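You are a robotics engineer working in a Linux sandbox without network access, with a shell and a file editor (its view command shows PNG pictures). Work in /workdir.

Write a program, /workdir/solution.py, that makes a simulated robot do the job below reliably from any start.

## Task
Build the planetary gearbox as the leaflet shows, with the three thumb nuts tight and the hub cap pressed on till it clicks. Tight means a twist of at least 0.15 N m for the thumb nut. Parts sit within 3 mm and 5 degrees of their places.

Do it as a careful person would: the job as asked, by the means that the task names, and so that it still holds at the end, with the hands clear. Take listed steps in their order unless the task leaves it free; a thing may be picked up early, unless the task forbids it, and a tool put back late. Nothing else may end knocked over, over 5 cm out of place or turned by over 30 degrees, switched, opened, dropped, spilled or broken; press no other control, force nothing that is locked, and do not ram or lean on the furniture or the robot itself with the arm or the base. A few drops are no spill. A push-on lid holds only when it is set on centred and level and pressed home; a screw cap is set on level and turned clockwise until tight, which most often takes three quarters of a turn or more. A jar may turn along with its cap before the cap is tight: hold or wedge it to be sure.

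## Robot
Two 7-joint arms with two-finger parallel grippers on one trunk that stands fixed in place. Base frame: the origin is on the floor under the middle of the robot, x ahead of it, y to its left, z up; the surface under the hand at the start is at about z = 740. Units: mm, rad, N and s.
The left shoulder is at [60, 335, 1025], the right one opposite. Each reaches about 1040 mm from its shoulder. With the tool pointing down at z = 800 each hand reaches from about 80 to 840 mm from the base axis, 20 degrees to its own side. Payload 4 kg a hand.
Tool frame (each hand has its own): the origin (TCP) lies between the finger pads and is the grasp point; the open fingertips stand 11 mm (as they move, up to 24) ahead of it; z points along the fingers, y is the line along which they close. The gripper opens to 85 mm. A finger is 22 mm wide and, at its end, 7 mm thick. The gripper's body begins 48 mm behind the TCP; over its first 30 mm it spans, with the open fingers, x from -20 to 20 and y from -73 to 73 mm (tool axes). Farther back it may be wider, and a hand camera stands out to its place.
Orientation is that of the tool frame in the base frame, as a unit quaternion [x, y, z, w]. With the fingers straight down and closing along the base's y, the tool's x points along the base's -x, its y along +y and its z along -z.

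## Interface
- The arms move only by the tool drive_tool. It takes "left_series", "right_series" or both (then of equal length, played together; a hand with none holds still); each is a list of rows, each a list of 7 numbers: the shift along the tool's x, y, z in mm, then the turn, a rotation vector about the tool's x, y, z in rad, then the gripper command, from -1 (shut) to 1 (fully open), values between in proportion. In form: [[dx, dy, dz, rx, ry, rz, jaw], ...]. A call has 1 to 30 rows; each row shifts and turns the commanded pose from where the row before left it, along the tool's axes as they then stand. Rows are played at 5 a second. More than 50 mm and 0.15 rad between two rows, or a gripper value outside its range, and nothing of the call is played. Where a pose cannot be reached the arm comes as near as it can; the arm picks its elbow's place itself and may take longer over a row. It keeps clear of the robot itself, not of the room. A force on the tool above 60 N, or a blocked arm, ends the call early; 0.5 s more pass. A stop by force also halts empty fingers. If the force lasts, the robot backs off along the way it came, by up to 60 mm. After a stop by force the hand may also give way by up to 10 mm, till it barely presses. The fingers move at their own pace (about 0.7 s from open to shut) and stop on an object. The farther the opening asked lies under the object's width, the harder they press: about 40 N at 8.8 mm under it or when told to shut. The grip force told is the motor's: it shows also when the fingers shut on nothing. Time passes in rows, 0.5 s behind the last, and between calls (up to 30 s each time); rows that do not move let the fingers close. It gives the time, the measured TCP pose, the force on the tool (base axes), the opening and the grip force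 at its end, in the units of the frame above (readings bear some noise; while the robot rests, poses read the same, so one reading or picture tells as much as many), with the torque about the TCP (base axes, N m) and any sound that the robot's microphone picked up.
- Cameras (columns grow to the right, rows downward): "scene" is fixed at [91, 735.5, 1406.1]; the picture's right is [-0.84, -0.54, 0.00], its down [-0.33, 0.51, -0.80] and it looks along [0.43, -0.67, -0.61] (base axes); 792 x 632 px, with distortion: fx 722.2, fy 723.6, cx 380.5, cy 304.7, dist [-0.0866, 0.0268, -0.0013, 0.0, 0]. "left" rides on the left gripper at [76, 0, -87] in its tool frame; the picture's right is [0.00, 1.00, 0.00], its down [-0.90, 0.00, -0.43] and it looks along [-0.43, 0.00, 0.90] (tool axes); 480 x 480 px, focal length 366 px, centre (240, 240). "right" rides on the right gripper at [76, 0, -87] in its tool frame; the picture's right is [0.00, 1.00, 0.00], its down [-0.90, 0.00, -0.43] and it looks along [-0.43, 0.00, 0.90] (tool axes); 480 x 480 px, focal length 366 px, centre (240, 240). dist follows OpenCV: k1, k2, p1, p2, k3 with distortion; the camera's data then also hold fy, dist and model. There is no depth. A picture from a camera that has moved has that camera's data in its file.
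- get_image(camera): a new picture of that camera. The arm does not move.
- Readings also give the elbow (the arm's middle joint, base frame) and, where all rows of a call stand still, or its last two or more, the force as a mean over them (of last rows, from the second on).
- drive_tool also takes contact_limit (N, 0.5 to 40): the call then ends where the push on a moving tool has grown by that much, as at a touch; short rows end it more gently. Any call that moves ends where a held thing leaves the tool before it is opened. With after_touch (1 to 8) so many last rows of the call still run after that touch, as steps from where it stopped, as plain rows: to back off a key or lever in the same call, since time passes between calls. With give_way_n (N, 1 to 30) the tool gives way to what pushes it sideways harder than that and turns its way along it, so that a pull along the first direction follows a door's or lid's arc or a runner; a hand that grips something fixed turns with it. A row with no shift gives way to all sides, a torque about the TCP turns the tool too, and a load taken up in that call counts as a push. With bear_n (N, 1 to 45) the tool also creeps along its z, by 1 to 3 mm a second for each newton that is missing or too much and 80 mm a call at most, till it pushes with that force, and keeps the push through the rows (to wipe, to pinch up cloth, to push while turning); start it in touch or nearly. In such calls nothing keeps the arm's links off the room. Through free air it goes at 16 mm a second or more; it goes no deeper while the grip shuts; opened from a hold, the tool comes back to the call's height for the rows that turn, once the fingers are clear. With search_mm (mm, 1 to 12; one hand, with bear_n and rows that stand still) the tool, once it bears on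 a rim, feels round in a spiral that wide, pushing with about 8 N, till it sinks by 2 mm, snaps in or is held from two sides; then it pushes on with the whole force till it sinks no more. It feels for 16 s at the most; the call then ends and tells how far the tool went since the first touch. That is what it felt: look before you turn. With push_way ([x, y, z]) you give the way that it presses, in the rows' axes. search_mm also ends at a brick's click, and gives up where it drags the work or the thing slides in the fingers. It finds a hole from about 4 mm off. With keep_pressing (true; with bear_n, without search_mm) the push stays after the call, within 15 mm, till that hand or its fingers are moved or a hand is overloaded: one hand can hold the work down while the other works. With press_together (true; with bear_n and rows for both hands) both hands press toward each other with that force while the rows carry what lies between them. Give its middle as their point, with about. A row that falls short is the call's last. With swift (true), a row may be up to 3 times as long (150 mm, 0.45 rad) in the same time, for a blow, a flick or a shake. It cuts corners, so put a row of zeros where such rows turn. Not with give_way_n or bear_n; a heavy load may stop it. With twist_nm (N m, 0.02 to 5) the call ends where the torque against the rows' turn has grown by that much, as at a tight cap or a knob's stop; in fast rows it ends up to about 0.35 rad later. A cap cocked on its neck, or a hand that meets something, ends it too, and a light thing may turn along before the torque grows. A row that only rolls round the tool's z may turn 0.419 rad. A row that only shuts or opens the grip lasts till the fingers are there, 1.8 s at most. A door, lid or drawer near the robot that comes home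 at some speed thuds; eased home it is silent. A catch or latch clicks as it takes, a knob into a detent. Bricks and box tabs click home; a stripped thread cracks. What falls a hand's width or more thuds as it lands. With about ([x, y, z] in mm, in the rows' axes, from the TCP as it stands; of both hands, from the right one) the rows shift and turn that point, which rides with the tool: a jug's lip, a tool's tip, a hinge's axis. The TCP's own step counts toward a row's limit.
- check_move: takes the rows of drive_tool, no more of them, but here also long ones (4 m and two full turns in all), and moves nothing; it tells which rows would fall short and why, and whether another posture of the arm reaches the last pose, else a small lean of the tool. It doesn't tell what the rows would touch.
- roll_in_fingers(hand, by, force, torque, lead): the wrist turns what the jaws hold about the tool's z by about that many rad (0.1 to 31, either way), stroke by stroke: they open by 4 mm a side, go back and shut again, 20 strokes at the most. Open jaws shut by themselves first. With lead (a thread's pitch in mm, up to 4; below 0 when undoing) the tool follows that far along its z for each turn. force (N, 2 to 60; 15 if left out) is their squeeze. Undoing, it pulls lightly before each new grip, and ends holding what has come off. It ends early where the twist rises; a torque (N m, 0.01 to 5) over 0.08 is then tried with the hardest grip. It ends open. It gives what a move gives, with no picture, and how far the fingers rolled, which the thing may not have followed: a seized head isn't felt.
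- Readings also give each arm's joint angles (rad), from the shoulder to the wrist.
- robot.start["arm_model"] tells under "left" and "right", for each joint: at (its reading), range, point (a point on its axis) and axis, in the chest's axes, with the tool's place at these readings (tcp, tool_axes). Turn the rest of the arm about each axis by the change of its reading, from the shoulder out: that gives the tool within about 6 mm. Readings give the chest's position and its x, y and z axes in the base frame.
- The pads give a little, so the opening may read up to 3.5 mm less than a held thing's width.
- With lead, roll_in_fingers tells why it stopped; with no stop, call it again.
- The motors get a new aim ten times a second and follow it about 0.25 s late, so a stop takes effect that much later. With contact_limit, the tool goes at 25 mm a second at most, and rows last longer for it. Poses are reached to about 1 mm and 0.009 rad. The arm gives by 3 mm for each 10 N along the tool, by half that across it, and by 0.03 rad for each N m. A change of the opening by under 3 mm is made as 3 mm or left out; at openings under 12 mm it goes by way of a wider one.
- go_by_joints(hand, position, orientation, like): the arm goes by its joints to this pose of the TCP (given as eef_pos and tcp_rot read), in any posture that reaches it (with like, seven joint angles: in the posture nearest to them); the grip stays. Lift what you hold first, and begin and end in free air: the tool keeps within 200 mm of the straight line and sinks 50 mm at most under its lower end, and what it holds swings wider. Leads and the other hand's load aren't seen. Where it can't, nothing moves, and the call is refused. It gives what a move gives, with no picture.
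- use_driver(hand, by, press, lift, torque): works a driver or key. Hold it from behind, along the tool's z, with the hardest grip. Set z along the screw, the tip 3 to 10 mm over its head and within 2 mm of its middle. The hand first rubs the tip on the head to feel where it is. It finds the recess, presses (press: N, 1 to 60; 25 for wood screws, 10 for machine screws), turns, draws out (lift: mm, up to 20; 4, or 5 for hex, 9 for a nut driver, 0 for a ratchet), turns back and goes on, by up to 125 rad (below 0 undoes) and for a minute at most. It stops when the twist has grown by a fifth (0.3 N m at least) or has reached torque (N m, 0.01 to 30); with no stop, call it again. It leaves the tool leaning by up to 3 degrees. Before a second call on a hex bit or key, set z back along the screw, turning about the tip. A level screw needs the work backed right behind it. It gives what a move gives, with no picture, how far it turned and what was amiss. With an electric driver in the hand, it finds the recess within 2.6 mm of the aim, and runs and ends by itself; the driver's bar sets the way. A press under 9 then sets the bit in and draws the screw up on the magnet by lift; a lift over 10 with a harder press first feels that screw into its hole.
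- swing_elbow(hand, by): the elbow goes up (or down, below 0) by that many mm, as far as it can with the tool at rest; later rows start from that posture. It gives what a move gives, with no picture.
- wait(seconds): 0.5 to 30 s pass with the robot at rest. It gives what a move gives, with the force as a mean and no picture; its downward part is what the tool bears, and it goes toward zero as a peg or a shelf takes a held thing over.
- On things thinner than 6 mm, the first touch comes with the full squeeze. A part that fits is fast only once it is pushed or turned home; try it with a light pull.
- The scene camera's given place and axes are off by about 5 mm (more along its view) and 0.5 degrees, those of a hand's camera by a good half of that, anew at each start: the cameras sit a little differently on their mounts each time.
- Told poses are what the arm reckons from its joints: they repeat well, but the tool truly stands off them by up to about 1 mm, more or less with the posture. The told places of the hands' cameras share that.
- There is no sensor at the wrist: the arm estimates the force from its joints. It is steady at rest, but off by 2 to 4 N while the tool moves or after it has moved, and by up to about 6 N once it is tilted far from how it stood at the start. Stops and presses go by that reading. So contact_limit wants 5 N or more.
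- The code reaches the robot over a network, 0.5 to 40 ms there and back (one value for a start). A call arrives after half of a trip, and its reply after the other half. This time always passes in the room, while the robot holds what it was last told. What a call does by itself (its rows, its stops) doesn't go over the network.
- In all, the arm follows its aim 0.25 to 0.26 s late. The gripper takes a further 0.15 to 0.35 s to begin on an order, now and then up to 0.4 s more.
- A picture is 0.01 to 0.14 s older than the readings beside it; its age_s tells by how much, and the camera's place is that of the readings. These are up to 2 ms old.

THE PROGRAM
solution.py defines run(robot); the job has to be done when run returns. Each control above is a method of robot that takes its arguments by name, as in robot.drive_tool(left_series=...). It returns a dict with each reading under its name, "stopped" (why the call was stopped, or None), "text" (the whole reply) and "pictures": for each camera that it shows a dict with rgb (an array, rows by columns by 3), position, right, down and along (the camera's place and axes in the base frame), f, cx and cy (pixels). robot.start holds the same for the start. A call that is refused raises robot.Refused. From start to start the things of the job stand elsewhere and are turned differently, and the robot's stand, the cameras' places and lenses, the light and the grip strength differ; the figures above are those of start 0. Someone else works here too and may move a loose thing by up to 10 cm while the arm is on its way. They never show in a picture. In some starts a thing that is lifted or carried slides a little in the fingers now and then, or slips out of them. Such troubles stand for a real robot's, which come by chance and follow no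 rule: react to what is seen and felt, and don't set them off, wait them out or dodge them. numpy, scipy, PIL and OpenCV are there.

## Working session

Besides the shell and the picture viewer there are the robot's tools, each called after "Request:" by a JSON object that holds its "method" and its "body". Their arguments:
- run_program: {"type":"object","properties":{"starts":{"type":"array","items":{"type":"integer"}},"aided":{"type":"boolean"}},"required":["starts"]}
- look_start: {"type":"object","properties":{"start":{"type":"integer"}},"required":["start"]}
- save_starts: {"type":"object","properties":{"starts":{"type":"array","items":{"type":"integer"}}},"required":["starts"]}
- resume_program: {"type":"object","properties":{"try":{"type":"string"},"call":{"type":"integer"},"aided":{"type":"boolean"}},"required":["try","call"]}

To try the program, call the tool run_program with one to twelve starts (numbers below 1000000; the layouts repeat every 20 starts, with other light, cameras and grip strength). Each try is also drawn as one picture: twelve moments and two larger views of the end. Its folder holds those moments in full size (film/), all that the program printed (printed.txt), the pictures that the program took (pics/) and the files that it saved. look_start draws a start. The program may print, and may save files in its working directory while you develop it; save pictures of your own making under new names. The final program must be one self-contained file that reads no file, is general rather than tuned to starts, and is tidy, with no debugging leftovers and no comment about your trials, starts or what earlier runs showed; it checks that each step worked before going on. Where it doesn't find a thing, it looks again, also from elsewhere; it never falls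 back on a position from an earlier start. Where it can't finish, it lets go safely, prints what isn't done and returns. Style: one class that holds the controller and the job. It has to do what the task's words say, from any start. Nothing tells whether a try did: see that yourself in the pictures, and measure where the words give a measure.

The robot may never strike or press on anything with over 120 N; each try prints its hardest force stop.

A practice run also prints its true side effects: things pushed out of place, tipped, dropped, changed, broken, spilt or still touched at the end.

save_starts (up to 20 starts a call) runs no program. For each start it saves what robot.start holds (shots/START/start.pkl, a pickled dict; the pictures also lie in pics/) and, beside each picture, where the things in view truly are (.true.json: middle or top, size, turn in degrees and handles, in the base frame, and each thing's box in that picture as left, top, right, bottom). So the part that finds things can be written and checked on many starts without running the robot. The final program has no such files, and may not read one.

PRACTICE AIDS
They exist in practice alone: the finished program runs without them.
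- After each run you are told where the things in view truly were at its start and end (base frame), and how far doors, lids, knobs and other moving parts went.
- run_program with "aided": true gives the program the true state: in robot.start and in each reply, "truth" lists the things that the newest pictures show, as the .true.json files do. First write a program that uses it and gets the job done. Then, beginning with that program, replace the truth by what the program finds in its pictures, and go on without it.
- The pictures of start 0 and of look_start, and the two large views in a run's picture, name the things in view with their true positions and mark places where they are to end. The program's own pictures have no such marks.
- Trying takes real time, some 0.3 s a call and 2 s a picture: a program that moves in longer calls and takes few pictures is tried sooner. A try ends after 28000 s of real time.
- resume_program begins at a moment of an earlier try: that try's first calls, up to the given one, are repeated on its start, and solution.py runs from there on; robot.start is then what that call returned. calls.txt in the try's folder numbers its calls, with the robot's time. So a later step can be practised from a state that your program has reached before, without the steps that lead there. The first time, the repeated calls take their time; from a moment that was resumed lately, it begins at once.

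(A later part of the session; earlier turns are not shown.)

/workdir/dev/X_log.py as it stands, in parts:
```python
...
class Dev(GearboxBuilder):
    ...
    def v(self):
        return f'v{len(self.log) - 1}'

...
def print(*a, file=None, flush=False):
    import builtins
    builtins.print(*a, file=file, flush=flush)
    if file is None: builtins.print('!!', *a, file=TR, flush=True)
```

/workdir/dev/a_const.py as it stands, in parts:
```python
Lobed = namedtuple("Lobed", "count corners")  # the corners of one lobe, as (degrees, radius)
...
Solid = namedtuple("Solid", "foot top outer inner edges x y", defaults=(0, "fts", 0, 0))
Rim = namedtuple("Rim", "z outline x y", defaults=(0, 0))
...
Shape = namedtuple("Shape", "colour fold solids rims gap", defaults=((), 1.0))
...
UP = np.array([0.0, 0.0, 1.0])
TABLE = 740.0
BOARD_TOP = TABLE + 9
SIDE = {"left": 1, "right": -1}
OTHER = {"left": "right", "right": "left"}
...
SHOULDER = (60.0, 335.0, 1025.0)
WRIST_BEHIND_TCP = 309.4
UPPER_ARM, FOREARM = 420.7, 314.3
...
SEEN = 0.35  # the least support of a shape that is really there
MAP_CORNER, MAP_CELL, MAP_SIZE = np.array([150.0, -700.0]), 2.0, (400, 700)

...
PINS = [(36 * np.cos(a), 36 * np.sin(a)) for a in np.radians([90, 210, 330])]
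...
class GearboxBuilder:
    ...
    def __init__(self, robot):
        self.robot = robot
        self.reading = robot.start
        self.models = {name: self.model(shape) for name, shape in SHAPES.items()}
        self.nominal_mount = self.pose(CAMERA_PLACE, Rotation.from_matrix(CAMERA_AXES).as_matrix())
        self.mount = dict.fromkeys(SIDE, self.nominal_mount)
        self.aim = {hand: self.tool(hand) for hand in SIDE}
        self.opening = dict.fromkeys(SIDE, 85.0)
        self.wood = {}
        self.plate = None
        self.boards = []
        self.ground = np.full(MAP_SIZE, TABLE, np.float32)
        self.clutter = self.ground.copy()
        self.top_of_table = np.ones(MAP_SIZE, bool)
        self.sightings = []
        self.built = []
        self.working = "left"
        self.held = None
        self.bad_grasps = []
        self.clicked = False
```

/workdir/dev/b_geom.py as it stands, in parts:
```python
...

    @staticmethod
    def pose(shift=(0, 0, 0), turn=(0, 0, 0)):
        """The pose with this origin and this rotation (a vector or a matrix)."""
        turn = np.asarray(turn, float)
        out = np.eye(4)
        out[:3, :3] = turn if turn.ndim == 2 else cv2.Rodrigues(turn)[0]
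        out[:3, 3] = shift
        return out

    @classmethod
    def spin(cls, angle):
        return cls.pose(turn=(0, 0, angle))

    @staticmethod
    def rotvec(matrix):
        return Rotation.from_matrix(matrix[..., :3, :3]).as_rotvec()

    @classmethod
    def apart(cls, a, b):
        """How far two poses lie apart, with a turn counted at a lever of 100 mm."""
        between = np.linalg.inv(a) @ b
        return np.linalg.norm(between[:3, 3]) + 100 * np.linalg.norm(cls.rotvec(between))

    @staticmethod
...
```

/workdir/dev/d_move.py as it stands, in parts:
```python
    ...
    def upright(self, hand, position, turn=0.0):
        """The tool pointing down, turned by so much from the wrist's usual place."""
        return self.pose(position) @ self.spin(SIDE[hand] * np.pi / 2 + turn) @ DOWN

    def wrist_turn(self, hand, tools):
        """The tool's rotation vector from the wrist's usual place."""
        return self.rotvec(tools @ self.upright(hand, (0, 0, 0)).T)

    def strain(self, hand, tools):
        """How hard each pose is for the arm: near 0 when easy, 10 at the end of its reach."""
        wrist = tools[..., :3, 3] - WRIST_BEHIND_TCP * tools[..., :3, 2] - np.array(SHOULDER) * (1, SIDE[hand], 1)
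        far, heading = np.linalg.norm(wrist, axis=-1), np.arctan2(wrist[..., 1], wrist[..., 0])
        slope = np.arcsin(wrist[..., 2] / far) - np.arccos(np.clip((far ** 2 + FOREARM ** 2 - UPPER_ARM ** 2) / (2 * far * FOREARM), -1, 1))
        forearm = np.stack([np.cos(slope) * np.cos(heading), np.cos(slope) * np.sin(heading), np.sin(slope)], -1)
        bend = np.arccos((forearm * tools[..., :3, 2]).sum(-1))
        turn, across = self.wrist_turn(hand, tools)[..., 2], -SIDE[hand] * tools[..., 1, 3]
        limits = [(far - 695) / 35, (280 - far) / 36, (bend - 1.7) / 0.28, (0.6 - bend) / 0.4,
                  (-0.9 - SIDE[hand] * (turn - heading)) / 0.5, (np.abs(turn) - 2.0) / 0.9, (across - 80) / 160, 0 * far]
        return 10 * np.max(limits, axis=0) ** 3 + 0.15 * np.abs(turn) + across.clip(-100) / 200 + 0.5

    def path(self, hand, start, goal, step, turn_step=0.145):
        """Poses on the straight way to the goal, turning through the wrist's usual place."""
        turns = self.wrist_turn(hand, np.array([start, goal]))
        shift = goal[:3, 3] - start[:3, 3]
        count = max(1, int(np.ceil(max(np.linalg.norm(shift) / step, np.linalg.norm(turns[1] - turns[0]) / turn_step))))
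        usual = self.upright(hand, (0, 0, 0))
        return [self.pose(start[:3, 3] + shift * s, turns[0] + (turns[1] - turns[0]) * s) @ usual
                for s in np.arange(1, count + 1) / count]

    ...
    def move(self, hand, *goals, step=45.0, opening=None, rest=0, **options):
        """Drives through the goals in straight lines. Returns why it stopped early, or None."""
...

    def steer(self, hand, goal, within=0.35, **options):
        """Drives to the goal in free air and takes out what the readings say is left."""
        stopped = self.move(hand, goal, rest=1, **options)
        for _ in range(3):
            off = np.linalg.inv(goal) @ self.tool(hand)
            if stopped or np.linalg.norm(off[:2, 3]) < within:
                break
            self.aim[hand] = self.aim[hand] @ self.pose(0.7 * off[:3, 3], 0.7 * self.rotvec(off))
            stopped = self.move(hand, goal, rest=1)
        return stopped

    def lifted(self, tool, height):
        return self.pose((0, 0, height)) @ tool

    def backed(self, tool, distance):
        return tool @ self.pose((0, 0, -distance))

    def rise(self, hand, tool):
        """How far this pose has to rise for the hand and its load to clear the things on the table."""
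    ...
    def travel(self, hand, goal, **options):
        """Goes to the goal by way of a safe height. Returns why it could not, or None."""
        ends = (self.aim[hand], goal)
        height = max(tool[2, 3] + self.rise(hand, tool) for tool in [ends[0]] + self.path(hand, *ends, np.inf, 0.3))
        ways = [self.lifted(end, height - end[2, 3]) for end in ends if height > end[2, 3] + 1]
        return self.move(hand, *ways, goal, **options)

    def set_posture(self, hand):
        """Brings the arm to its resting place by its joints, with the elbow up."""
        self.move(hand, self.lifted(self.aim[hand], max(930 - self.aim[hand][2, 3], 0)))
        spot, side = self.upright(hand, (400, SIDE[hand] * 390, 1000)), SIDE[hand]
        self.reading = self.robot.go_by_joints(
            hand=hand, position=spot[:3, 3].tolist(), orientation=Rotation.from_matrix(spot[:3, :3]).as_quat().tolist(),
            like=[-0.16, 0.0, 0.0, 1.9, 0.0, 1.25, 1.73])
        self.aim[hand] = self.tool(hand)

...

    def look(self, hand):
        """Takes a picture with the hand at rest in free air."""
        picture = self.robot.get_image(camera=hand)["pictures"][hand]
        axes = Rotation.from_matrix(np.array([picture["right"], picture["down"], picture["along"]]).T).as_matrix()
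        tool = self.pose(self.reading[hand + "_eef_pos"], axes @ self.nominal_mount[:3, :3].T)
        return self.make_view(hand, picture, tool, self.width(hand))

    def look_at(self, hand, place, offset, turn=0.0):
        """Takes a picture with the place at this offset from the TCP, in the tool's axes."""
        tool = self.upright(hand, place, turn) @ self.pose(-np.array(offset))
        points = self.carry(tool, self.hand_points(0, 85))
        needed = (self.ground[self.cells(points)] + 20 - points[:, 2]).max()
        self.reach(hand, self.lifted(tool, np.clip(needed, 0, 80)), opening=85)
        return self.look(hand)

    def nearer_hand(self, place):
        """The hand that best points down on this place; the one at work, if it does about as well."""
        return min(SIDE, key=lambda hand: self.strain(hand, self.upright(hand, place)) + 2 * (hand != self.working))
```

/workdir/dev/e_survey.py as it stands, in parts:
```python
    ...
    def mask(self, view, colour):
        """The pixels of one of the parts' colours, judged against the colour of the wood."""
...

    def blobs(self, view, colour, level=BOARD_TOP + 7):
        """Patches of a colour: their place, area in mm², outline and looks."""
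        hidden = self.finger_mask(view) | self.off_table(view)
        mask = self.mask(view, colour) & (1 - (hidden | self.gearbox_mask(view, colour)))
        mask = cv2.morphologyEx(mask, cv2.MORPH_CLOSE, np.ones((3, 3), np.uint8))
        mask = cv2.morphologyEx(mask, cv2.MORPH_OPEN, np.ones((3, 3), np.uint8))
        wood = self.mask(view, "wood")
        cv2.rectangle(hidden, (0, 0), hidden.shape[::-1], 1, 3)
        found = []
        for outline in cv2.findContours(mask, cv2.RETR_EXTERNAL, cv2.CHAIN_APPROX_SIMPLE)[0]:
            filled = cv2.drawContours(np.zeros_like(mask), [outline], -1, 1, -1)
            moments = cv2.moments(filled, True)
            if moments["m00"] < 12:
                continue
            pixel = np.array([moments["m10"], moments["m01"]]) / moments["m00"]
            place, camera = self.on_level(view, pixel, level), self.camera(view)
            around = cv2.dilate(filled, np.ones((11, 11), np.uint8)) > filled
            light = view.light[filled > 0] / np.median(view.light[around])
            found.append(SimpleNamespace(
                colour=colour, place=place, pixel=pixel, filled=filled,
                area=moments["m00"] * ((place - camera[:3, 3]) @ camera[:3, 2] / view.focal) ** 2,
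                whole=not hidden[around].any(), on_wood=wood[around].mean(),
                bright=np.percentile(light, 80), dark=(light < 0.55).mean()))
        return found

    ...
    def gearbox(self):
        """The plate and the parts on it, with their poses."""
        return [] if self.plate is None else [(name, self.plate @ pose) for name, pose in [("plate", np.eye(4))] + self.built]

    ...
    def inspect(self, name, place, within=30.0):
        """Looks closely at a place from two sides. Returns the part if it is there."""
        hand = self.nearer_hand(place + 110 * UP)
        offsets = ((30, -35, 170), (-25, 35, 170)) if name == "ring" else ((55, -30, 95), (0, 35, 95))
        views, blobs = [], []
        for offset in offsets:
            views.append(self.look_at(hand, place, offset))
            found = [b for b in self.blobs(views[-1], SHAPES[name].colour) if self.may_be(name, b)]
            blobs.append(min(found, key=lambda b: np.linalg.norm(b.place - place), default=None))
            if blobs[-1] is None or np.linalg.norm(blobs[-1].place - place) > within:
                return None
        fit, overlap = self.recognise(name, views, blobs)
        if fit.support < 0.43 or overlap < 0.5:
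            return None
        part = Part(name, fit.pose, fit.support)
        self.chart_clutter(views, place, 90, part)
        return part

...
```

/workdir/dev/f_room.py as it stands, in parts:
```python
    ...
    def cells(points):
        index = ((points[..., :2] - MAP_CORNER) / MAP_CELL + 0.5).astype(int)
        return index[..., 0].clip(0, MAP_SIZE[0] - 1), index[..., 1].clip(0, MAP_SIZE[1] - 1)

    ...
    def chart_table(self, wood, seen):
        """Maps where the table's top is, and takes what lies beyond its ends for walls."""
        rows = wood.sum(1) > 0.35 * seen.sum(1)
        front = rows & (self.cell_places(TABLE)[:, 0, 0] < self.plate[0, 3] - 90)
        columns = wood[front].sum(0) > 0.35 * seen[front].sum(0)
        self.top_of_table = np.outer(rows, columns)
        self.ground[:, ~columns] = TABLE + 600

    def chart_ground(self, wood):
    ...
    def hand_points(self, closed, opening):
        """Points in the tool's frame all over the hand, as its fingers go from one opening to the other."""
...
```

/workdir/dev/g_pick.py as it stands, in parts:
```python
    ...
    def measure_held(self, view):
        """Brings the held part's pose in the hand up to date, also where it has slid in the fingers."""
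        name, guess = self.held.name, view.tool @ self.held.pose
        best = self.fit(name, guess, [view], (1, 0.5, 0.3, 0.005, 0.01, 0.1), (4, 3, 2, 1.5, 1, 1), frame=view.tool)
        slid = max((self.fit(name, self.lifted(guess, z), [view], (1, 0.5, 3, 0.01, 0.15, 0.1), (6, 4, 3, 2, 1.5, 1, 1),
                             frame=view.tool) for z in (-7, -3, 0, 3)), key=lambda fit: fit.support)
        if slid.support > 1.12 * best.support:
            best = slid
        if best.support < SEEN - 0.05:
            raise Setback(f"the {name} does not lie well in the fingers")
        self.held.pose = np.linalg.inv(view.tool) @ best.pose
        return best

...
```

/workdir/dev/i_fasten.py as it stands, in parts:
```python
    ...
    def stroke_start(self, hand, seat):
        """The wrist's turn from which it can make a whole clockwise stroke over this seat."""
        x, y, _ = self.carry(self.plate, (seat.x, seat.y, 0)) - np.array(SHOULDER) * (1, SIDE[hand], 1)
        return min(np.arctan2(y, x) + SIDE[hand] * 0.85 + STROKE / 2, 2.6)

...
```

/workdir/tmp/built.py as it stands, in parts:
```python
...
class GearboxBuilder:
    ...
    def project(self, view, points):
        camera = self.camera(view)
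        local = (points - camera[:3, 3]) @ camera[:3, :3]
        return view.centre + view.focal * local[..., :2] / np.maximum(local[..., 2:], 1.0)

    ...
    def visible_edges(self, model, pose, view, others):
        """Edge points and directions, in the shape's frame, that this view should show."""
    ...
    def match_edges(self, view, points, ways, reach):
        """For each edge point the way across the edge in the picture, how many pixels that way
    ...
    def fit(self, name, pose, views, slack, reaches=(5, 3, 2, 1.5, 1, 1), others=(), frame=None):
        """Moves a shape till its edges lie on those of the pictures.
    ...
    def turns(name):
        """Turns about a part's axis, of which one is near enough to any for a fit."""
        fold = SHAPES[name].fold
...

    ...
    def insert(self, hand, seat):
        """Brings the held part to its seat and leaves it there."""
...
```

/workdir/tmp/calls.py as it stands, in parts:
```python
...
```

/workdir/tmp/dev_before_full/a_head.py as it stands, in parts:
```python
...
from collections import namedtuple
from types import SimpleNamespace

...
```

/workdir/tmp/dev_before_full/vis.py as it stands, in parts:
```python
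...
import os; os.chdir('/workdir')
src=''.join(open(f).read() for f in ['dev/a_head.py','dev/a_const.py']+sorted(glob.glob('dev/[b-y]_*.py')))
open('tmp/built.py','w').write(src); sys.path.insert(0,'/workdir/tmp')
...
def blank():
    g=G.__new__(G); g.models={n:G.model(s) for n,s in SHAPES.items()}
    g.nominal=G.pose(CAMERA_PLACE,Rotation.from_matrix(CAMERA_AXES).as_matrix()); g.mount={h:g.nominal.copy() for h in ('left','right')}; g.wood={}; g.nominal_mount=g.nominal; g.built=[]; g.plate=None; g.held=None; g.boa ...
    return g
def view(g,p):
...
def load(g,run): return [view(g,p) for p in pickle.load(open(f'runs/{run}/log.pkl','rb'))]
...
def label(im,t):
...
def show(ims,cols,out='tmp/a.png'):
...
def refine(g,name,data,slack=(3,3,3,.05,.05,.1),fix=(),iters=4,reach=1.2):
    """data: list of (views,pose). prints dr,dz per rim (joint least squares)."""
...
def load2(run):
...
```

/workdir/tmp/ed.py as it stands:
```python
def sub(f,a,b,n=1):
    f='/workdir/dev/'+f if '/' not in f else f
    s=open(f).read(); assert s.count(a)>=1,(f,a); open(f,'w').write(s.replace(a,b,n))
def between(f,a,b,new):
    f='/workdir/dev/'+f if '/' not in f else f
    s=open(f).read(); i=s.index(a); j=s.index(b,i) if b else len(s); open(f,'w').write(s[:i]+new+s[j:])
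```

View /workdir/tmp/a.png

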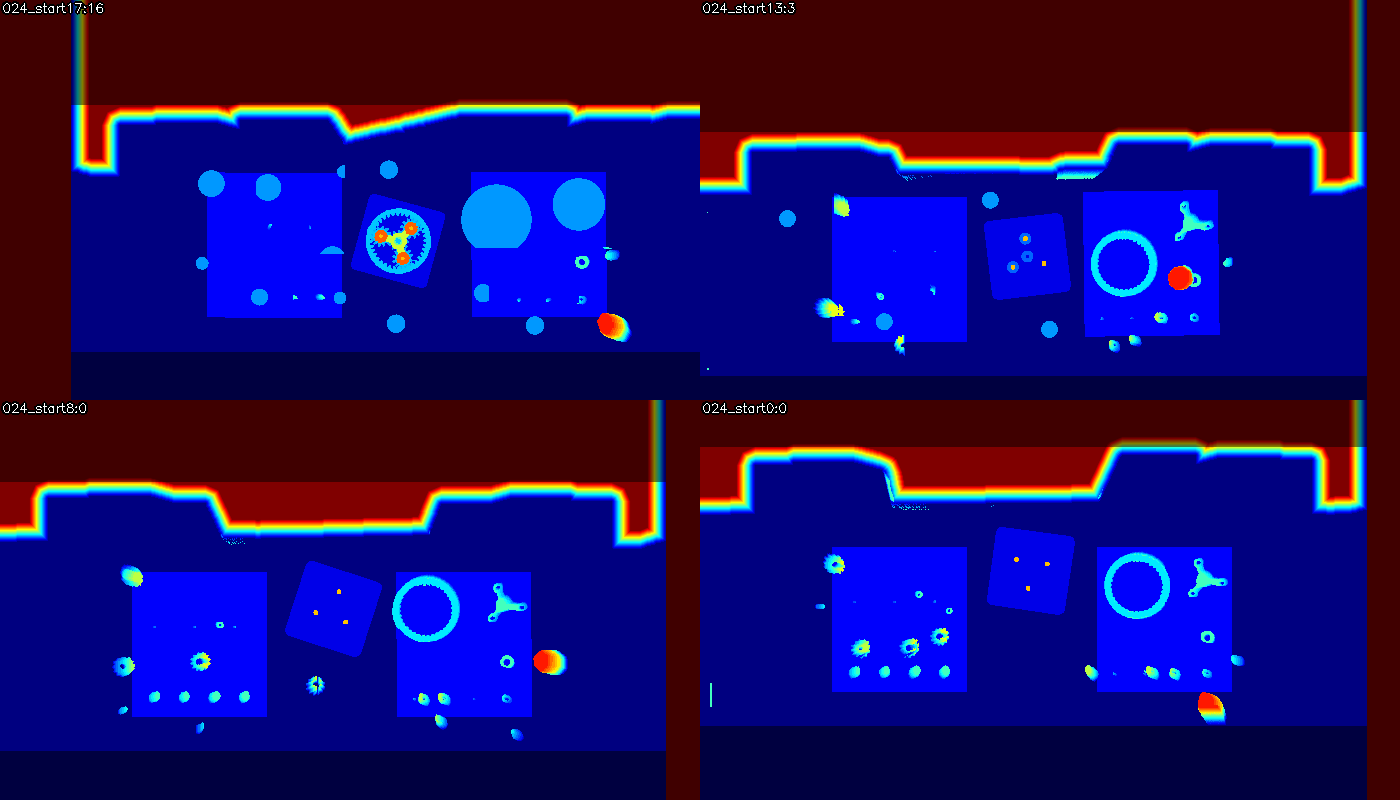

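```bash
cd /workdir && cat > tmp/elbow.py <<'EOF'
import sys,pickle,numpy as np
from scipy.spatial.transform import Rotation
np.set_printoptions(suppress=True,linewidth=200,precision=2)
for run in sys.argv[1:]:
    d=pickle.load(open(f'/workdir/runs/{run}/log.pkl','rb'))
    for h,s in (('left',1),('right',-1)):
        rows=[]
        for n,name,kw,o in d['calls']:
            if name=='check_move': continue
            S=np.array([60,335*s,1025.]); T=np.array(o[h+'_eef_pos']); W=T-309.4*Rotation.from_quat(o[h+'_tcp_rot']).as_matrix()[:,2]; E=np.array(o[h+'_elbow'])
            a=(W-S)/np.linalg.norm(W-S); e=E-S-a*((E-S)@a); up=np.array([0,0,1.])-a*a[2]; up/=np.linalg.norm(up); out=np.cross(up,a)*s
            rows.append((n,np.degrees(np.arctan2(e@out,e@up)),E[1]*s,W[1]*s,E[2],*T))
        r=np.array(rows); i=r[:,2].argmax(); j=r[:,3].argmax()
        print(run,h,'swivel pct',np.percentile(r[:,1],[0,10,50,90,100]).round(),'max elbow',r[i].round(),'max wrist',r[j,[0,3]].round(),'low elbow',r[:,4].min())
EOF
python3 tmp/elbow.py 024_start0 024_start3 024_start8 024_start13 024_start17; python3 tmp/calls.py 024_start17 '#806' 18 j | cut -c1-75,120-260
```

```text
024_start0 left swivel pct [-50. -11.   3.   7.  59.] max elbow [ 267.    7.  454.  514. 1365.  504.  514.  851.] max wrist [267. 514.] low elbow 1177.0
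024_start0 right swivel pct [-57.  -0.  11.  50.  56.] max elbow [ 971.   17.  463.  432. 1381.  461. -433.  851.] max wrist [971. 432.] low elbow 1158.9
024_start3 left swivel pct [-14.   3.   3.  18.  51.] max elbow [ 313.   26.  477.  443. 1276.  655.  442.  852.] max wrist [313. 443.] low elbow 1122.0
024_start3 right swivel pct [-60. -32.  12.  49.  57.] max elbow [ 829.   34.  563.  502. 1332.  486. -503.  850.] max wrist [829. 502.] low elbow 1154.3
024_start8 left swivel pct [-51. -22.  -1.   7.  71.] max elbow [ 345.   43.  690.  501. 1184.  266.  258.  766.] max wrist [176. 547.] low elbow 1156.9
024_start8 right swivel pct [-65.  -7.  -0.  48.  60.] max elbow [ 898.   20.  570.  514. 1281.  284. -345.  768.] max wrist [896. 533.] low elbow 1180.7
024_start13 left swivel pct [-49. -19.  -7.   6.  68.] max elbow [ 286.   46.  560.  318. 1375.  248.  319.  930.] max wrist [240. 652.] low elbow 1186.0
024_start13 right swivel pct [-67.  -6.  -3.  47.  61.] max elbow [ 964.   31.  572.  557. 1331.  479. -557.  846.] max wrist [964. 557.] low elbow 1166.9
024_start17 left swivel pct [-16.  -5.  -5.  -2.  21.] max elbow [   2.   -0.  343.  389. 1442.  400.  390. 1000.] max wrist [ 28. 393.] low elbow 1231.0
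024_start17 right swivel pct [-66. -30.  24.  49.  76.] max elbow [ 826.   49.  676.  750. 1260.  313. -612.  844.] max wrist [829. 764.] low elbow 1022.0
806 r drive 3 [0.7 2.4 0.  0.  0.  0.3] j0 {} t 1041.7 [490.0, -127.8, 821.0, -370.9, 1293.9] [-0.101, 0.89, -0.937, 1.695, 0.843, 1.012, 1.087]
808 r drive 5 [ -2.6   2.5 -34.6   0.    0.    0. ] j0 {} t 1043.3 [492.6,    [377.9, -370.9, 1296.9] [-0.103, 0.88, -0.944, 1.677, 0.82, 1.026, 1.098]
809 r drive 4 [ 10.   -0.4 -48.2   0.    0.    0. ] j85 {} t 1044.6 [486.3,6   [358.2, -371.0, 1319.2] [-0.108, 0.81, -0.998, 1.627, 0.737, 1.127, 1.14]
811 r drive 13 [-376.4 -314.    27.1    0.     0.     0.7] j85 {} t 1048.1 84.7 0.1   [76.0, -581.8, 1361.0] [-1.477, 0.658, -1.007, 2.044, 0.745, 0.859, 1.609]
813 r drive 15 [ 548.    78.2 -214.     0.     0.     0. ] j85 {} t 1051.6 84.7 0.1   [264.0, -321.0, 1393.0] [0.084, 0.518, -1.059, 1.377, 0.449, 1.501, 0.456]
815 r drive 5 [-160.    0.    0.    0.    0.    0.] j85 {} t 1053.2 [396.4,0.0   [162.9, -402.9, 1425.9] [-0.543, 0.318, -1.208, 1.635, 0.302, 1.396, 0.871]
817 r drive 5 [-160.    0.    0.    0.    0.    0.] j85 {} t 1054.7 [396.0,.0   [94.0, -426.0, 1433.0] [-1.133, 0.257, -1.29, 1.696, 0.25, 1.375, 1.375]
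819 r drive 5 [-140.    0.    0.    0.    0.    0.] j85 {} t 1056.2 [396.1,.1   [84.0, -482.9, 1416.1] [-1.349, 0.389, -1.248, 1.593, 0.37, 1.428, 1.642]
821 r drive 7 [-151.   -31.1  214.     0.     0.     0. ] j85 {} t 1058.8 [4.7 0.1   [100.9, -618.9, 1327.9] [-1.403, 0.778, -0.958, 1.789, 0.754, 0.99, 1.707]
823 r drive 3 [ 55. -65.   0.   0.   0.   0.] j85 {} t 1060.0 [299.4, -593.0.8, -577.0, 1366.0] [-1.534, 0.641, -1.005, 2.066, 0.74, 0.843, 1.662]
```

```bash
cd /workdir && cat > tmp/e1.py <<'EOF'
from ed import sub, between
sub('a_const.py','np.array([150.0, -700.0]), 2.0, (400, 700)','np.array([150.0, -860.0]), 2.0, (400, 860)')
sub('b_geom.py','''        self.sightings = []
''','''        self.table_ends = (-np.inf, np.inf)
        self.sightings = []
''')
between('d_move.py','    def strain','    def path','''    @staticmethod
    def shoulder(hand):
        return np.array(SHOULDER) * (1, SIDE[hand], 1)

    @staticmethod
    def wrist(tools):
        return tools[..., :3, 3] - WRIST_BEHIND_TCP * tools[..., :3, 2]

    def strain(self, hand, tools):
        """How hard each pose is for the arm: near 0 when easy, 10 at the end of its reach or close to a wall."""
        x, y, z = np.moveaxis(self.wrist(tools) - self.shoulder(hand), -1, 0)
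        far, heading = np.sqrt(x ** 2 + y ** 2 + z ** 2), np.arctan2(y, x)
        cosine = (far ** 2 + FOREARM ** 2 - UPPER_ARM ** 2) / (2 * far * FOREARM)
        slope = np.arcsin(z / far) - np.arccos(np.clip(cosine, -1, 1))
        forearm = np.stack([np.cos(slope) * np.cos(heading), np.cos(slope) * np.sin(heading), np.sin(slope)], -1)
        bend = np.arccos((forearm * tools[..., :3, 2]).sum(-1))
        turn, across = self.wrist_turn(hand, tools)[..., 2], -SIDE[hand] * tools[..., 1, 3]
        to_wall = np.abs(self.table_ends[hand == "left"]) - np.maximum(SIDE[hand] * self.wrist(tools)[..., 1], -across)
        limits = [(far - 695) / 35, (280 - far) / 36, (bend - 1.7) / 0.28, (0.6 - bend) / 0.4, (240 - to_wall) / 150,
                  (-0.9 - SIDE[hand] * (turn - heading)) / 0.5, (np.abs(turn) - 2.0) / 0.9, (across - 80) / 160, 0 * far]
        return 10 * np.max(limits, axis=0) ** 3 + 0.15 * np.abs(turn) + across.clip(-100) / 200 + 0.5

''')
between('d_move.py','    def steer','    def lifted','''    def steer(self, hand, goal, within=0.35, **options):
        """Drives to the goal in free air and takes out what the readings say is left."""
        return self.move(hand, goal, rest=1, **options) or self.settle(hand, within)

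    def settle(self, hand, within):
        """Corrects the commanded pose till the tool stands on it, to within so many mm sideways."""
        goal = self.aim[hand]
        for _ in range(3):
            off = np.linalg.inv(goal) @ self.tool(hand)
            if np.linalg.norm(off[:2, 3]) < within and abs(off[2, 3]) < 1.2:
                break
            self.aim[hand] = goal @ self.pose(0.7 * off[:3, 3], 0.7 * self.rotvec(off))
            stopped = self.move(hand, goal, rest=1)
            if stopped:
                return stopped
        return None

''')
between('d_move.py','    def set_posture','    def look(','''    def raise_elbow(self, hand):
        """Swings the elbow back up if it has drifted to one side, where it could meet a wall."""
        side = np.cross(UP, self.wrist(self.tool(hand)) - self.shoulder(hand))
        if abs((self.reading[hand + "_elbow"] - self.shoulder(hand)) @ side) > 70 * np.linalg.norm(side):
            with suppress(self.robot.Refused):
                self.reading = self.robot.swing_elbow(hand=hand, by=250)

    def resting_pose(self, hand):
        return self.upright(hand, (400, SIDE[hand] * 390, 1000))

    def set_posture(self, hand):
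        """Brings the arm to its resting place by its joints, with the elbow up."""
        spot = self.resting_pose(hand)
        self.move(hand, self.lifted(self.aim[hand], max(930 - self.aim[hand][2, 3], 0)))
        for _ in range(2):
            try:
                self.reading = self.robot.go_by_joints(
                    hand=hand, position=spot[:3, 3].tolist(), like=RESTING_JOINTS,
                    orientation=Rotation.from_matrix(spot[:3, :3]).as_quat().tolist())
                self.aim[hand] = self.tool(hand)
                return
            except self.robot.Refused:
                self.move(hand, spot)

    def park(self, hand):
        spot = self.resting_pose(hand)
        if np.linalg.norm((self.aim[hand] - spot)[:3, 3]) > 10:
            self.raise_elbow(hand)
            if self.travel(hand, spot, opening=85):
                self.set_posture(hand)

    def reach(self, hand, goal, **options):
        """Travels to the goal, from a fresh posture if need be. Returns whether it got there."""
        self.park(OTHER[hand])
        self.working = hand
        self.raise_elbow(hand)
        options.update(step=30 if self.held else 45, rest=1)
        if self.travel(hand, goal, **options):
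            self.set_posture(hand)
            if self.travel(hand, goal, **options):
                return False
        return not self.settle(hand, 1.8)

''')
between('d_move.py','    def look_at','    def nearer_hand','''    def look_at(self, hand, place, offset, turn=0.0):
        """Takes a picture with the place at this offset from the TCP, in the tool's axes.

        The tool points down, or leans as far as the arm needs it to.
        """
        def leaning(angle):
            tool = self.pose(place, angle * axis / np.linalg.norm(axis)) @ self.upright(hand, (0, 0, 0), turn)
            tool = tool @ self.pose(-np.array(offset))
            points = self.carry(tool, self.hand_points(0, 85))
            return self.lifted(tool, np.clip((heights[self.cells(points)] + 15 - points[:, 2]).max(), 0, 80))

        axis, heights = np.cross(UP, place - self.shoulder(hand)), self.heights()
        angles = np.arange(-0.32, 0.33, 0.08)
        tools = np.array([leaning(angle) for angle in angles])
        self.reach(hand, tools[(self.strain(hand, tools) + 25 * np.abs(angles)).argmin()], opening=85)
        return self.look(hand)

''')
sub('a_head.py','from types import','from contextlib import suppress\nfrom types import')
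sub('a_const.py','WRIST_BEHIND_TCP =','RESTING_JOINTS = [-0.16, 0.0, 0.0, 1.9, 0.0, 1.25, 1.73]\nWRIST_BEHIND_TCP =')
sub('f_room.py','''        self.ground[:, ~columns] = TABLE + 600
''','''        self.table_ends = np.flatnonzero(columns)[[0, -1]] * MAP_CELL + MAP_CORNER[1]
        self.ground[:, ~columns] = TABLE + 600
''')
sub('i_fasten.py','np.array(SHOULDER) * (1, SIDE[hand], 1)','self.shoulder(hand)',2)
sub('e_survey.py','def blobs(self, view, colour, level=BOARD_TOP + 7):','def blobs(self, view, colour):')
sub('e_survey.py','''        wood = self.mask(view, "wood")
        cv2.rect''','''        wood, level = self.mask(view, "wood"), BOARD_TOP + (25 if colour == "blue" else 7)
        cv2.rect''')
sub('e_survey.py','np.linalg.norm(b.place - place), default=None))','self.gap_between(b.place, place), default=None))')
sub('e_survey.py','np.linalg.norm(blobs[-1].place - place) > within','self.gap_between(blobs[-1].place, place) > within')
sub('e_survey.py','gap_between','beside',5)
sub('b_geom.py','''    @staticmethod
    def carry(pose''','''    @staticmethod
    def beside(a, b):
        """How far two places lie apart as seen from above."""
        return np.linalg.norm(a[..., :2] - b[..., :2], axis=-1)

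    @staticmethod
    def carry(pose''')
between('g_pick.py','        name, guess = self.held.name','        if slid.support','''        name, guess, others = self.held.name, view.tool @ self.held.pose, self.gearbox()
        best = self.fit(name, guess, [view], (1, 0.5, 0.3, 0.005, 0.01, 0.1), (4, 3, 2, 1.5, 1, 1), others, view.tool)
        slid = self.best(self.fit(name, self.lifted(guess, z), [view], (1, 0.5, 3, 0.01, 0.15, 0.1),
                                  (6, 4, 3, 2, 1.5, 1, 1), others, view.tool) for z in (-7, -3, 0, 3))
''')
sub('vis.py','g.clutter=g.ground.copy()','g.clutter=g.ground.copy(); g.table_ends=(-np.inf,np.inf); g.top_of_table=np.ones(MAP_SIZE,bool)')
EOF
PYTHONPATH=tmp python3 tmp/e1.py; cat > tmp/t28.py <<'EOF'
"""offline: measure_held on logged sights"""
import sys; sys.path.insert(0,'/workdir/dev')
from vis import *
import time
for run in sys.argv[1:]:
    g,V=load2(run); L=g.d['log']
    for i,p in enumerate(L):
        if 'sight' not in p['tag']: continue
        g.plate,g.built,g.held=p['plate'],p['built'],SimpleNamespace(**p['held']); a=g.held.pose; v=V[i]
        try: r=g.measure_held(v)
        except Setback as e: print(run,i,e); continue
        b=g.held.pose; d,w=b[:3,3]-a[:3,3],np.degrees(g.rotvec(b@np.linalg.inv(a)))
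        if np.abs(d).max()>1 or abs(w[1])>2 or r.support<.45: print(run,i,g.held.name,'z',round((v.tool@a)[2,3]-740),d,w.round(1),round(r.support,2),r.count)
EOF
python3 tmp/t28.py 024_start0 024_start3 024_start8 024_start13 024_start17
```

```text
024_start0 53 planet z 10 [-0.06  0.02 -0.02] [ 0.  -0.   0.2] 0.44 406
024_start0 65 planet z 10 [-0.06  0.04  0.02] [ 0.   0.1 -0. ] 0.44 395
024_start0 70 ring z 64 [0.17 0.02 0.11] [-0.1 -0.5  0. ] 0.43 278
024_start0 71 ring z 10 [-0.09 -0.05  0.09] [ 0.  -0.   0.1] 0.41 277
024_start0 78 spacer z 16 [-1.54 -0.06 -1.18] [-0.  -5.7 -0.3] 0.5 88
024_start0 90 spacer z 16 [-1.87 -0.07 -1.59] [-0.  -8.7 -0.4] 0.56 87
024_start0 95 spider z 63 [-0.24 -0.35 -0.48] [ 0.5 -0.1 -0.6] 0.34 679
024_start0 96 spider z 35 [ 0.27 -0.11 -0.44] [ 0.3 -0.4  0.3] 0.36 677
024_start0 127 nut z 65 [-1.24  0.04  1.85] [ 0.  -1.8 -0.1] 0.67 160
024_start3 42 bearing z 11 [-0.09  0.    0.02] [-0.   0.   0.1] 0.45 224
024_start3 54 planet z 10 [-0.04  0.02 -0.05] [ 0.  -0.1  0.1] 0.44 404
024_start3 60 planet z 10 [-0.01 -0.01 -0.09] [-0.  -0.2  0.1] 0.44 399
024_start3 66 planet z 9 [-0.   -0.04 -0.19] [-0.  -0.3  0. ] 0.42 402
024_start3 72 ring z 10 [ 0.03 -0.01  0.16] [-0.   0.4  0. ] 0.42 300
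024_start3 85 spacer z 16 [-1.91  0.01 -1.54] [ 0.1 -8.9  1.4] 0.63 93
024_start3 94 spacer z 17 [-1.97  0.23 -1.47] [-0.1 -9.1 -2. ] 0.62 99
024_start3 99 spider z 64 [ 0.29  0.58 -1.57] [-1.1 -0.5  0.7] 0.39 673
024_start3 100 spider z 36 [-0.08  0.08 -0.08] [-0.2 -0.7 -0.2] 0.39 675
024_start8 71 planet z 10 [-0.01  0.05 -0.11] [-0.  -0.2 -0.1] 0.44 407
024_start8 77 ring z 10 [0.05 0.19 0.16] [-0.1  0.3 -0.1] 0.45 283
024_start8 89 spacer z 17 [-1.37  0.29 -2.41] [ 0.1 -7.3  1.1] 0.56 103
024_start8 106 spacer z 17 [-2.03  0.12 -2.24] [ 0.2 -8.6  2.7] 0.51 99
024_start8 111 spider z 64 [-0.04  0.48 -0.19] [-0.3  0.1  0.5] 0.39 687
024_start8 112 spider z 58 [-0.04  0.19 -0.31] [-0.1 -1.9  0. ] 0.38 679
024_start8 113 spider z 35 [-0.04 -0.04 -0.1 ] [-0.1 -0.3 -0.2] 0.38 678
024_start13 72 planet z 10 [-0.05  0.01 -0.  ] [-0.  -0.  -0.1] 0.45 394
024_start13 78 planet z 11 [-0.01  0.01  0.  ] [-0.   0.1 -0. ] 0.45 394
024_start13 87 planet z 10 [-0.01  0.03 -0.01] [-0.   0.1  0. ] 0.43 400
024_start13 99 spacer z 16 [-1.47  0.16 -2.03] [-0.1 -6.3 -1. ] 0.5 97
024_start13 105 spacer z 17 [-1.84  0.02 -1.19] [ 0.1 -8.   0.9] 0.57 84
024_start13 111 spacer z 17 [3.06 0.08 3.87] [ 0.  15.9  0.2] 0.5 103
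024_start13 116 spider z 64 [ 0.19  0.25 -0.  ] [ 0.3 -0.4 -0.4] 0.4 690
024_start13 117 spider z 35 [-0.04  0.1  -0.13] [ 0.1 -0.4  0.1] 0.38 689
024_start17 49 sun z 9 [ 0.03 -0.02 -0.01] [-0.   0.   0.3] 0.43 210
024_start17 61 planet z 10 [-0.04  0.01  0.01] [-0.1  0.  -0. ] 0.43 403
024_start17 67 planet z 10 [ 0.05  0.01 -0.18] [-0.  -0.2  0.1] 0.42 403
024_start17 79 spacer z 18 [-1.37 -0.12 -1.64] [-0.  -5.9 -0. ] 0.45 81
024_start17 85 spacer z 16 [-1.62 -0.14 -1.64] [ 0.1 -8.3  1.7] 0.56 87
024_start17 94 spacer z 17 [-2.19 -0.13 -1.85] [ 0.2 -9.6  2.3] 0.55 95
024_start17 99 spider z 65 [-0.01  0.29 -0.6 ] [-0.6  0.3  0.7] 0.38 684
024_start17 100 spider z 35 [ 0.11  0.16 -0.24] [-0.3 -0.2 -0.2] 0.37 684Traceback (most recent call last):
  File "/workdir/tmp/e1.py", line 3, in <module>
    sub('b_geom.py','''        self.sightings = []
    ~~~^^^^^^^^^^^^^^^^^^^^^^^^^^^^^^^^^^^^^^^^^^^
    ''','''        self.table_ends = (-np.inf, np.inf)
    ^^^^^^^^^^^^^^^^^^^^^^^^^^^^^^^^^^^^^^^^^^^^^^^^^^
            self.sightings = []
            ^^^^^^^^^^^^^^^^^^^
    ''')
    ^^^^
  File "/workdir/tmp/ed.py", line 3, in sub
    s=open(f).read(); assert s.count(a)>=1,(f,a); open(f,'w').write(s.replace(a,b,n))
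                             ^^^^^^^^^^^^^
AssertionError: ('/workdir/dev/b_geom.py', '        self.sightings = []\n')
```

```bash
cd /workdir && sed -i "s/^sub('a_const.py','np.array(\[150.0.*$//; s/^sub('b_geom.py','''        self.sightings/sub('a_const.py','''        self.sightings/" tmp/e1.py && PYTHONPATH=tmp python3 tmp/e1.py && python3 tmp/t28.py 024_start0 024_start3 024_start8 024_start13 024_start17 | grep -E 'spacer|nut|spider'; grep -h -A1 '^spider' runs/024*/trace.txt | grep insp; cat > tmp/t29.py <<'EOF'
import sys; sys.path.insert(0,'/workdir/dev')
from vis import *
ims=[]
def shaded(g,v,name,P,others=(),size=640):
    m=g.models[name]; c=g.project(v,g.carry(P,m.middle)); half=np.abs(g.project(v,g.carry(P,np.vstack(m.hulls)))-c).max()*1.1
    s=size/2/half; A=np.array([[s,0,size/2-s*c[0]],[0,s,size/2-s*c[1]]]); im=cv2.warpAffine(v.rgb,A,(size,size),flags=cv2.INTER_CUBIC)
    im=(255*(im/255.)**.6).astype(np.uint8)
    pts,w=g.visible_edges(m,P,v,others); px,ac,miss,sup=g.match_edges(v,g.carry(P,pts),w@P[:3,:3].T,1)
    for q,k in zip(px,sup):
        q=A@[q[0],q[1],1]; cv2.circle(im,(int(q[0]*8),int(q[1]*8)),10,(255,0,0) if k<.25 else (0,255,0),-1,cv2.LINE_AA,3)
    return label(im,f'{sup.mean():.2f}')
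if __name__=='__main__':
    g,V=load2('024_start0'); L=g.d['log']
    P=g.fit('spider',g.pose((590,-310.2,753.7),(0,0,np.radians(-70))),[V[92],V[93]],(2,2,2,.01,.01,.1)).pose
    P=g.best(g.fit('spider',P@g.spin(a),[V[92],V[93]],(2,2,2,.01,.01,.1)) for a in g.turns('spider')).pose
    ims.append(shaded(g,V[93],'spider',P))
    p=L[96]; ims.append(shaded(g,V[95],'spider',V[95].tool@p['held']['pose']))
    show(ims,2)
EOF
python3 tmp/t29.py
```

```text
024_start0 78 spacer z 16 [-0.78 -0.11  1.32] [ 0.  -1.5  0.2] 0.65 59
024_start0 95 spider z 63 [-0.24 -0.35 -0.48] [ 0.5 -0.1 -0.6] 0.34 679
024_start0 96 spider z 35 [ 0.24 -0.09 -0.49] [ 0.2 -0.6  0.3] 0.38 623
024_start0 127 nut z 65 [-1.24  0.04  1.85] [ 0.  -1.8 -0.1] 0.67 160
024_start3 94 spacer z 17 [-0.67  0.23  1.23] [-0.1 -0.9 -0.3] 0.64 69
024_start3 99 spider z 64 [ 0.29  0.58 -1.57] [-1.1 -0.5  0.7] 0.39 673
024_start3 100 spider z 36 [-0.09  0.08 -0.09] [-0.1 -0.7 -0.2] 0.41 633
024_start8 111 spider z 64 [-0.04  0.48 -0.19] [-0.3  0.1  0.5] 0.39 687
024_start8 112 spider z 58 [-0.04  0.19 -0.31] [-0.1 -1.9  0. ] 0.38 679
024_start8 113 spider z 35 [-0.04 -0.05 -0.12] [-0.1 -0.3 -0.2] 0.4 630
024_start13 111 spacer z 17 [-0.39  0.1   1.15] [-0.  -0.7  0.1] 0.65 55
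024_start13 116 spider z 64 [ 0.19  0.25 -0.  ] [ 0.3 -0.4 -0.4] 0.4 690
024_start13 117 spider z 35 [-0.05  0.1  -0.14] [ 0.1 -0.4  0.1] 0.4 640
024_start17 79 spacer z 18 [ 0.96 -0.15  2.3 ] [-0.   7.1  0.1] 0.53 45
024_start17 99 spider z 65 [-0.01  0.29 -0.6 ] [-0.6  0.3  0.7] 0.38 684
024_start17 100 spider z 35 [ 0.1   0.15 -0.26] [-0.3 -0.3 -0.2] 0.39 634
  inspect v93 [ 590. -309.  756.] [ 590.01 -310.19  753.69] tilt 0 s0.48
  inspect v114 [ 504. -281.  756.] [ 502.56 -282.28  754.15] tilt 0 s0.51
  inspect v97 [ 541. -458.  756.] [ 540.09 -458.88  754.29] tilt 0 s0.50
  inspect v97 [ 655. -353.  756.] [ 654.53 -354.37  753.88] tilt 0 s0.50
  inspect v109 [ 541. -308.  756.] [ 539.83 -310.2   754.35] tilt 0 s0.51
```

View /workdir/tmp/a.png

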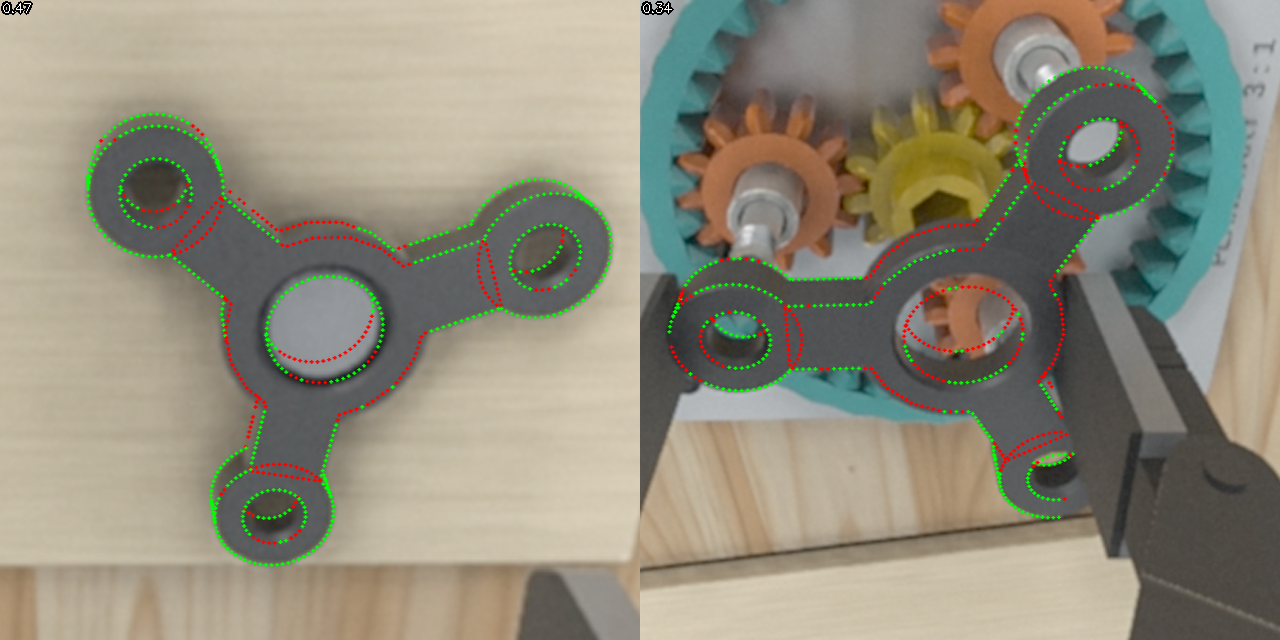

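```bash
cd /workdir && cat > tmp/e1.py <<'EOF'
from ed import sub, between
between('a_const.py','SPIDER_ARMS =','SHAPES =','''SPIDER_HUB = [(a, 17) for a in np.linspace(111.4, 188.6, 9)]
SPIDER_BOSS = 36j + 10.4j * np.exp(1j * np.radians(np.arange(-143, 144, 11)))
SPIDER_ARMS = Lobed(3, [(77.5, 28.5), (102.5, 28.5)] + SPIDER_HUB)
SPIDER_EDGE = Lobed(3, [(np.angle(p, deg=True), abs(p)) for p in SPIDER_BOSS] + SPIDER_HUB)
''')
between('a_const.py','    "spider": Shape','    "nut": Shape','''    "spider": Shape("grey", 3, [Solid(0.3, 7.7, SPIDER_ARMS, 10.4, "")] + [Solid(0.3, 7.7, 10.4, 5.5, "s", *p) for p in PINS],
                    [Rim(z, SPIDER_EDGE) for z in (0.3, 7.7)] + [Rim(z, 10.4) for z in (0, 8)]
                    + [Rim(z, 5.5, *p) for z in (0, 8) for p in PINS]),
''')
EOF
PYTHONPATH=tmp python3 tmp/e1.py; cat > tmp/t30.py <<'EOF'
import sys; sys.path.insert(0,'/workdir/dev')
from vis import *
from t29 import shaded
data=[];ims=[]
for run in ('024_start0','024_start3','024_start8','024_start13','024_start17'):
    g,V=load2(run); L=g.d['log']
    i=[k for k,p in enumerate(L) if p['tag'][0]=='spider' and 'sight' in p['tag']][0]
    v=V[i]; P=v.tool@L[i+1]['held']['pose']
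    f=g.fit('spider',P,[v],(1,1,1,.02,.02,.05)); print(run,f.support)
    refine(g,'spider',[([v],f.pose)],slack=(1,1,.3,.01,.01,.1),fix=[(k,1) for k in range(6)])
    if len(ims)<2: ims.append(shaded(g,v,'spider',f.pose))
show(ims,2)
EOF
python3 tmp/t30.py
```

```text
024_start0 0.4896406662652906
spider
  0: z 0.3 -> 0.30   r 46.4 -> 46.18   support 0.65 n 108
  1: z 7.7 -> 7.70   r 46.4 -> 46.48   support 0.58 n 253
  2: z 0 -> -0.00   r 10.4 -> 11.34   support 0.53 n 30
  3: z 8 -> 8.00   r 10.4 -> 10.83   support 0.52 n 65
  4: z 0 -> 0.00   r 5.5 -> 5.51   support 0.55 n 34
  5: z 8 -> 8.00   r 5.5 -> 5.52   support 0.46 n 89
024_start3 0.5259783642729196
spider
  0: z 0.3 -> 0.30   r 46.4 -> 46.36   support 0.72 n 111
  1: z 7.7 -> 7.70   r 46.4 -> 46.51   support 0.60 n 253
  2: z 0 -> 0.00   r 10.4 -> 11.41   support 0.71 n 30
  3: z 8 -> 8.00   r 10.4 -> 10.84   support 0.51 n 65
  4: z 0 -> 0.00   r 5.5 -> 5.41   support 0.63 n 33
  5: z 8 -> 8.00   r 5.5 -> 5.49   support 0.45 n 87
024_start8 0.5308118982368321
spider
  0: z 0.3 -> 0.30   r 46.4 -> 46.30   support 0.72 n 112
  1: z 7.7 -> 7.70   r 46.4 -> 46.47   support 0.57 n 252
  2: z 0 -> 0.00   r 10.4 -> 11.33   support 0.72 n 30
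  3: z 8 -> 8.00   r 10.4 -> 10.84   support 0.55 n 65
  4: z 0 -> 0.00   r 5.5 -> 5.34   support 0.64 n 34
  5: z 8 -> 8.00   r 5.5 -> 5.51   support 0.53 n 90
024_start13 0.5266859281846125
spider
  0: z 0.3 -> 0.30   r 46.4 -> 46.31   support 0.73 n 109
  1: z 7.7 -> 7.70   r 46.4 -> 46.49   support 0.60 n 254
  2: z 0 -> 0.00   r 10.4 -> 11.37   support 0.65 n 30
  3: z 8 -> 8.00   r 10.4 -> 10.84   support 0.56 n 65
  4: z 0 -> 0.00   r 5.5 -> 5.32   support 0.57 n 36
  5: z 8 -> 8.00   r 5.5 -> 5.52   support 0.50 n 90
024_start17 0.5596245953491853
spider
  0: z 0.3 -> 0.30   r 46.4 -> 46.41   support 0.78 n 110
  1: z 7.7 -> 7.70   r 46.4 -> 46.46   support 0.64 n 256
  2: z 0 -> 0.00   r 10.4 -> 11.32   support 0.69 n 29
  3: z 8 -> 8.00   r 10.4 -> 10.89   support 0.52 n 65
  4: z 0 -> 0.00   r 5.5 -> 5.26   support 0.65 n 34
  5: z 8 -> 8.00   r 5.5 -> 5.42   support 0.51 n 93
```

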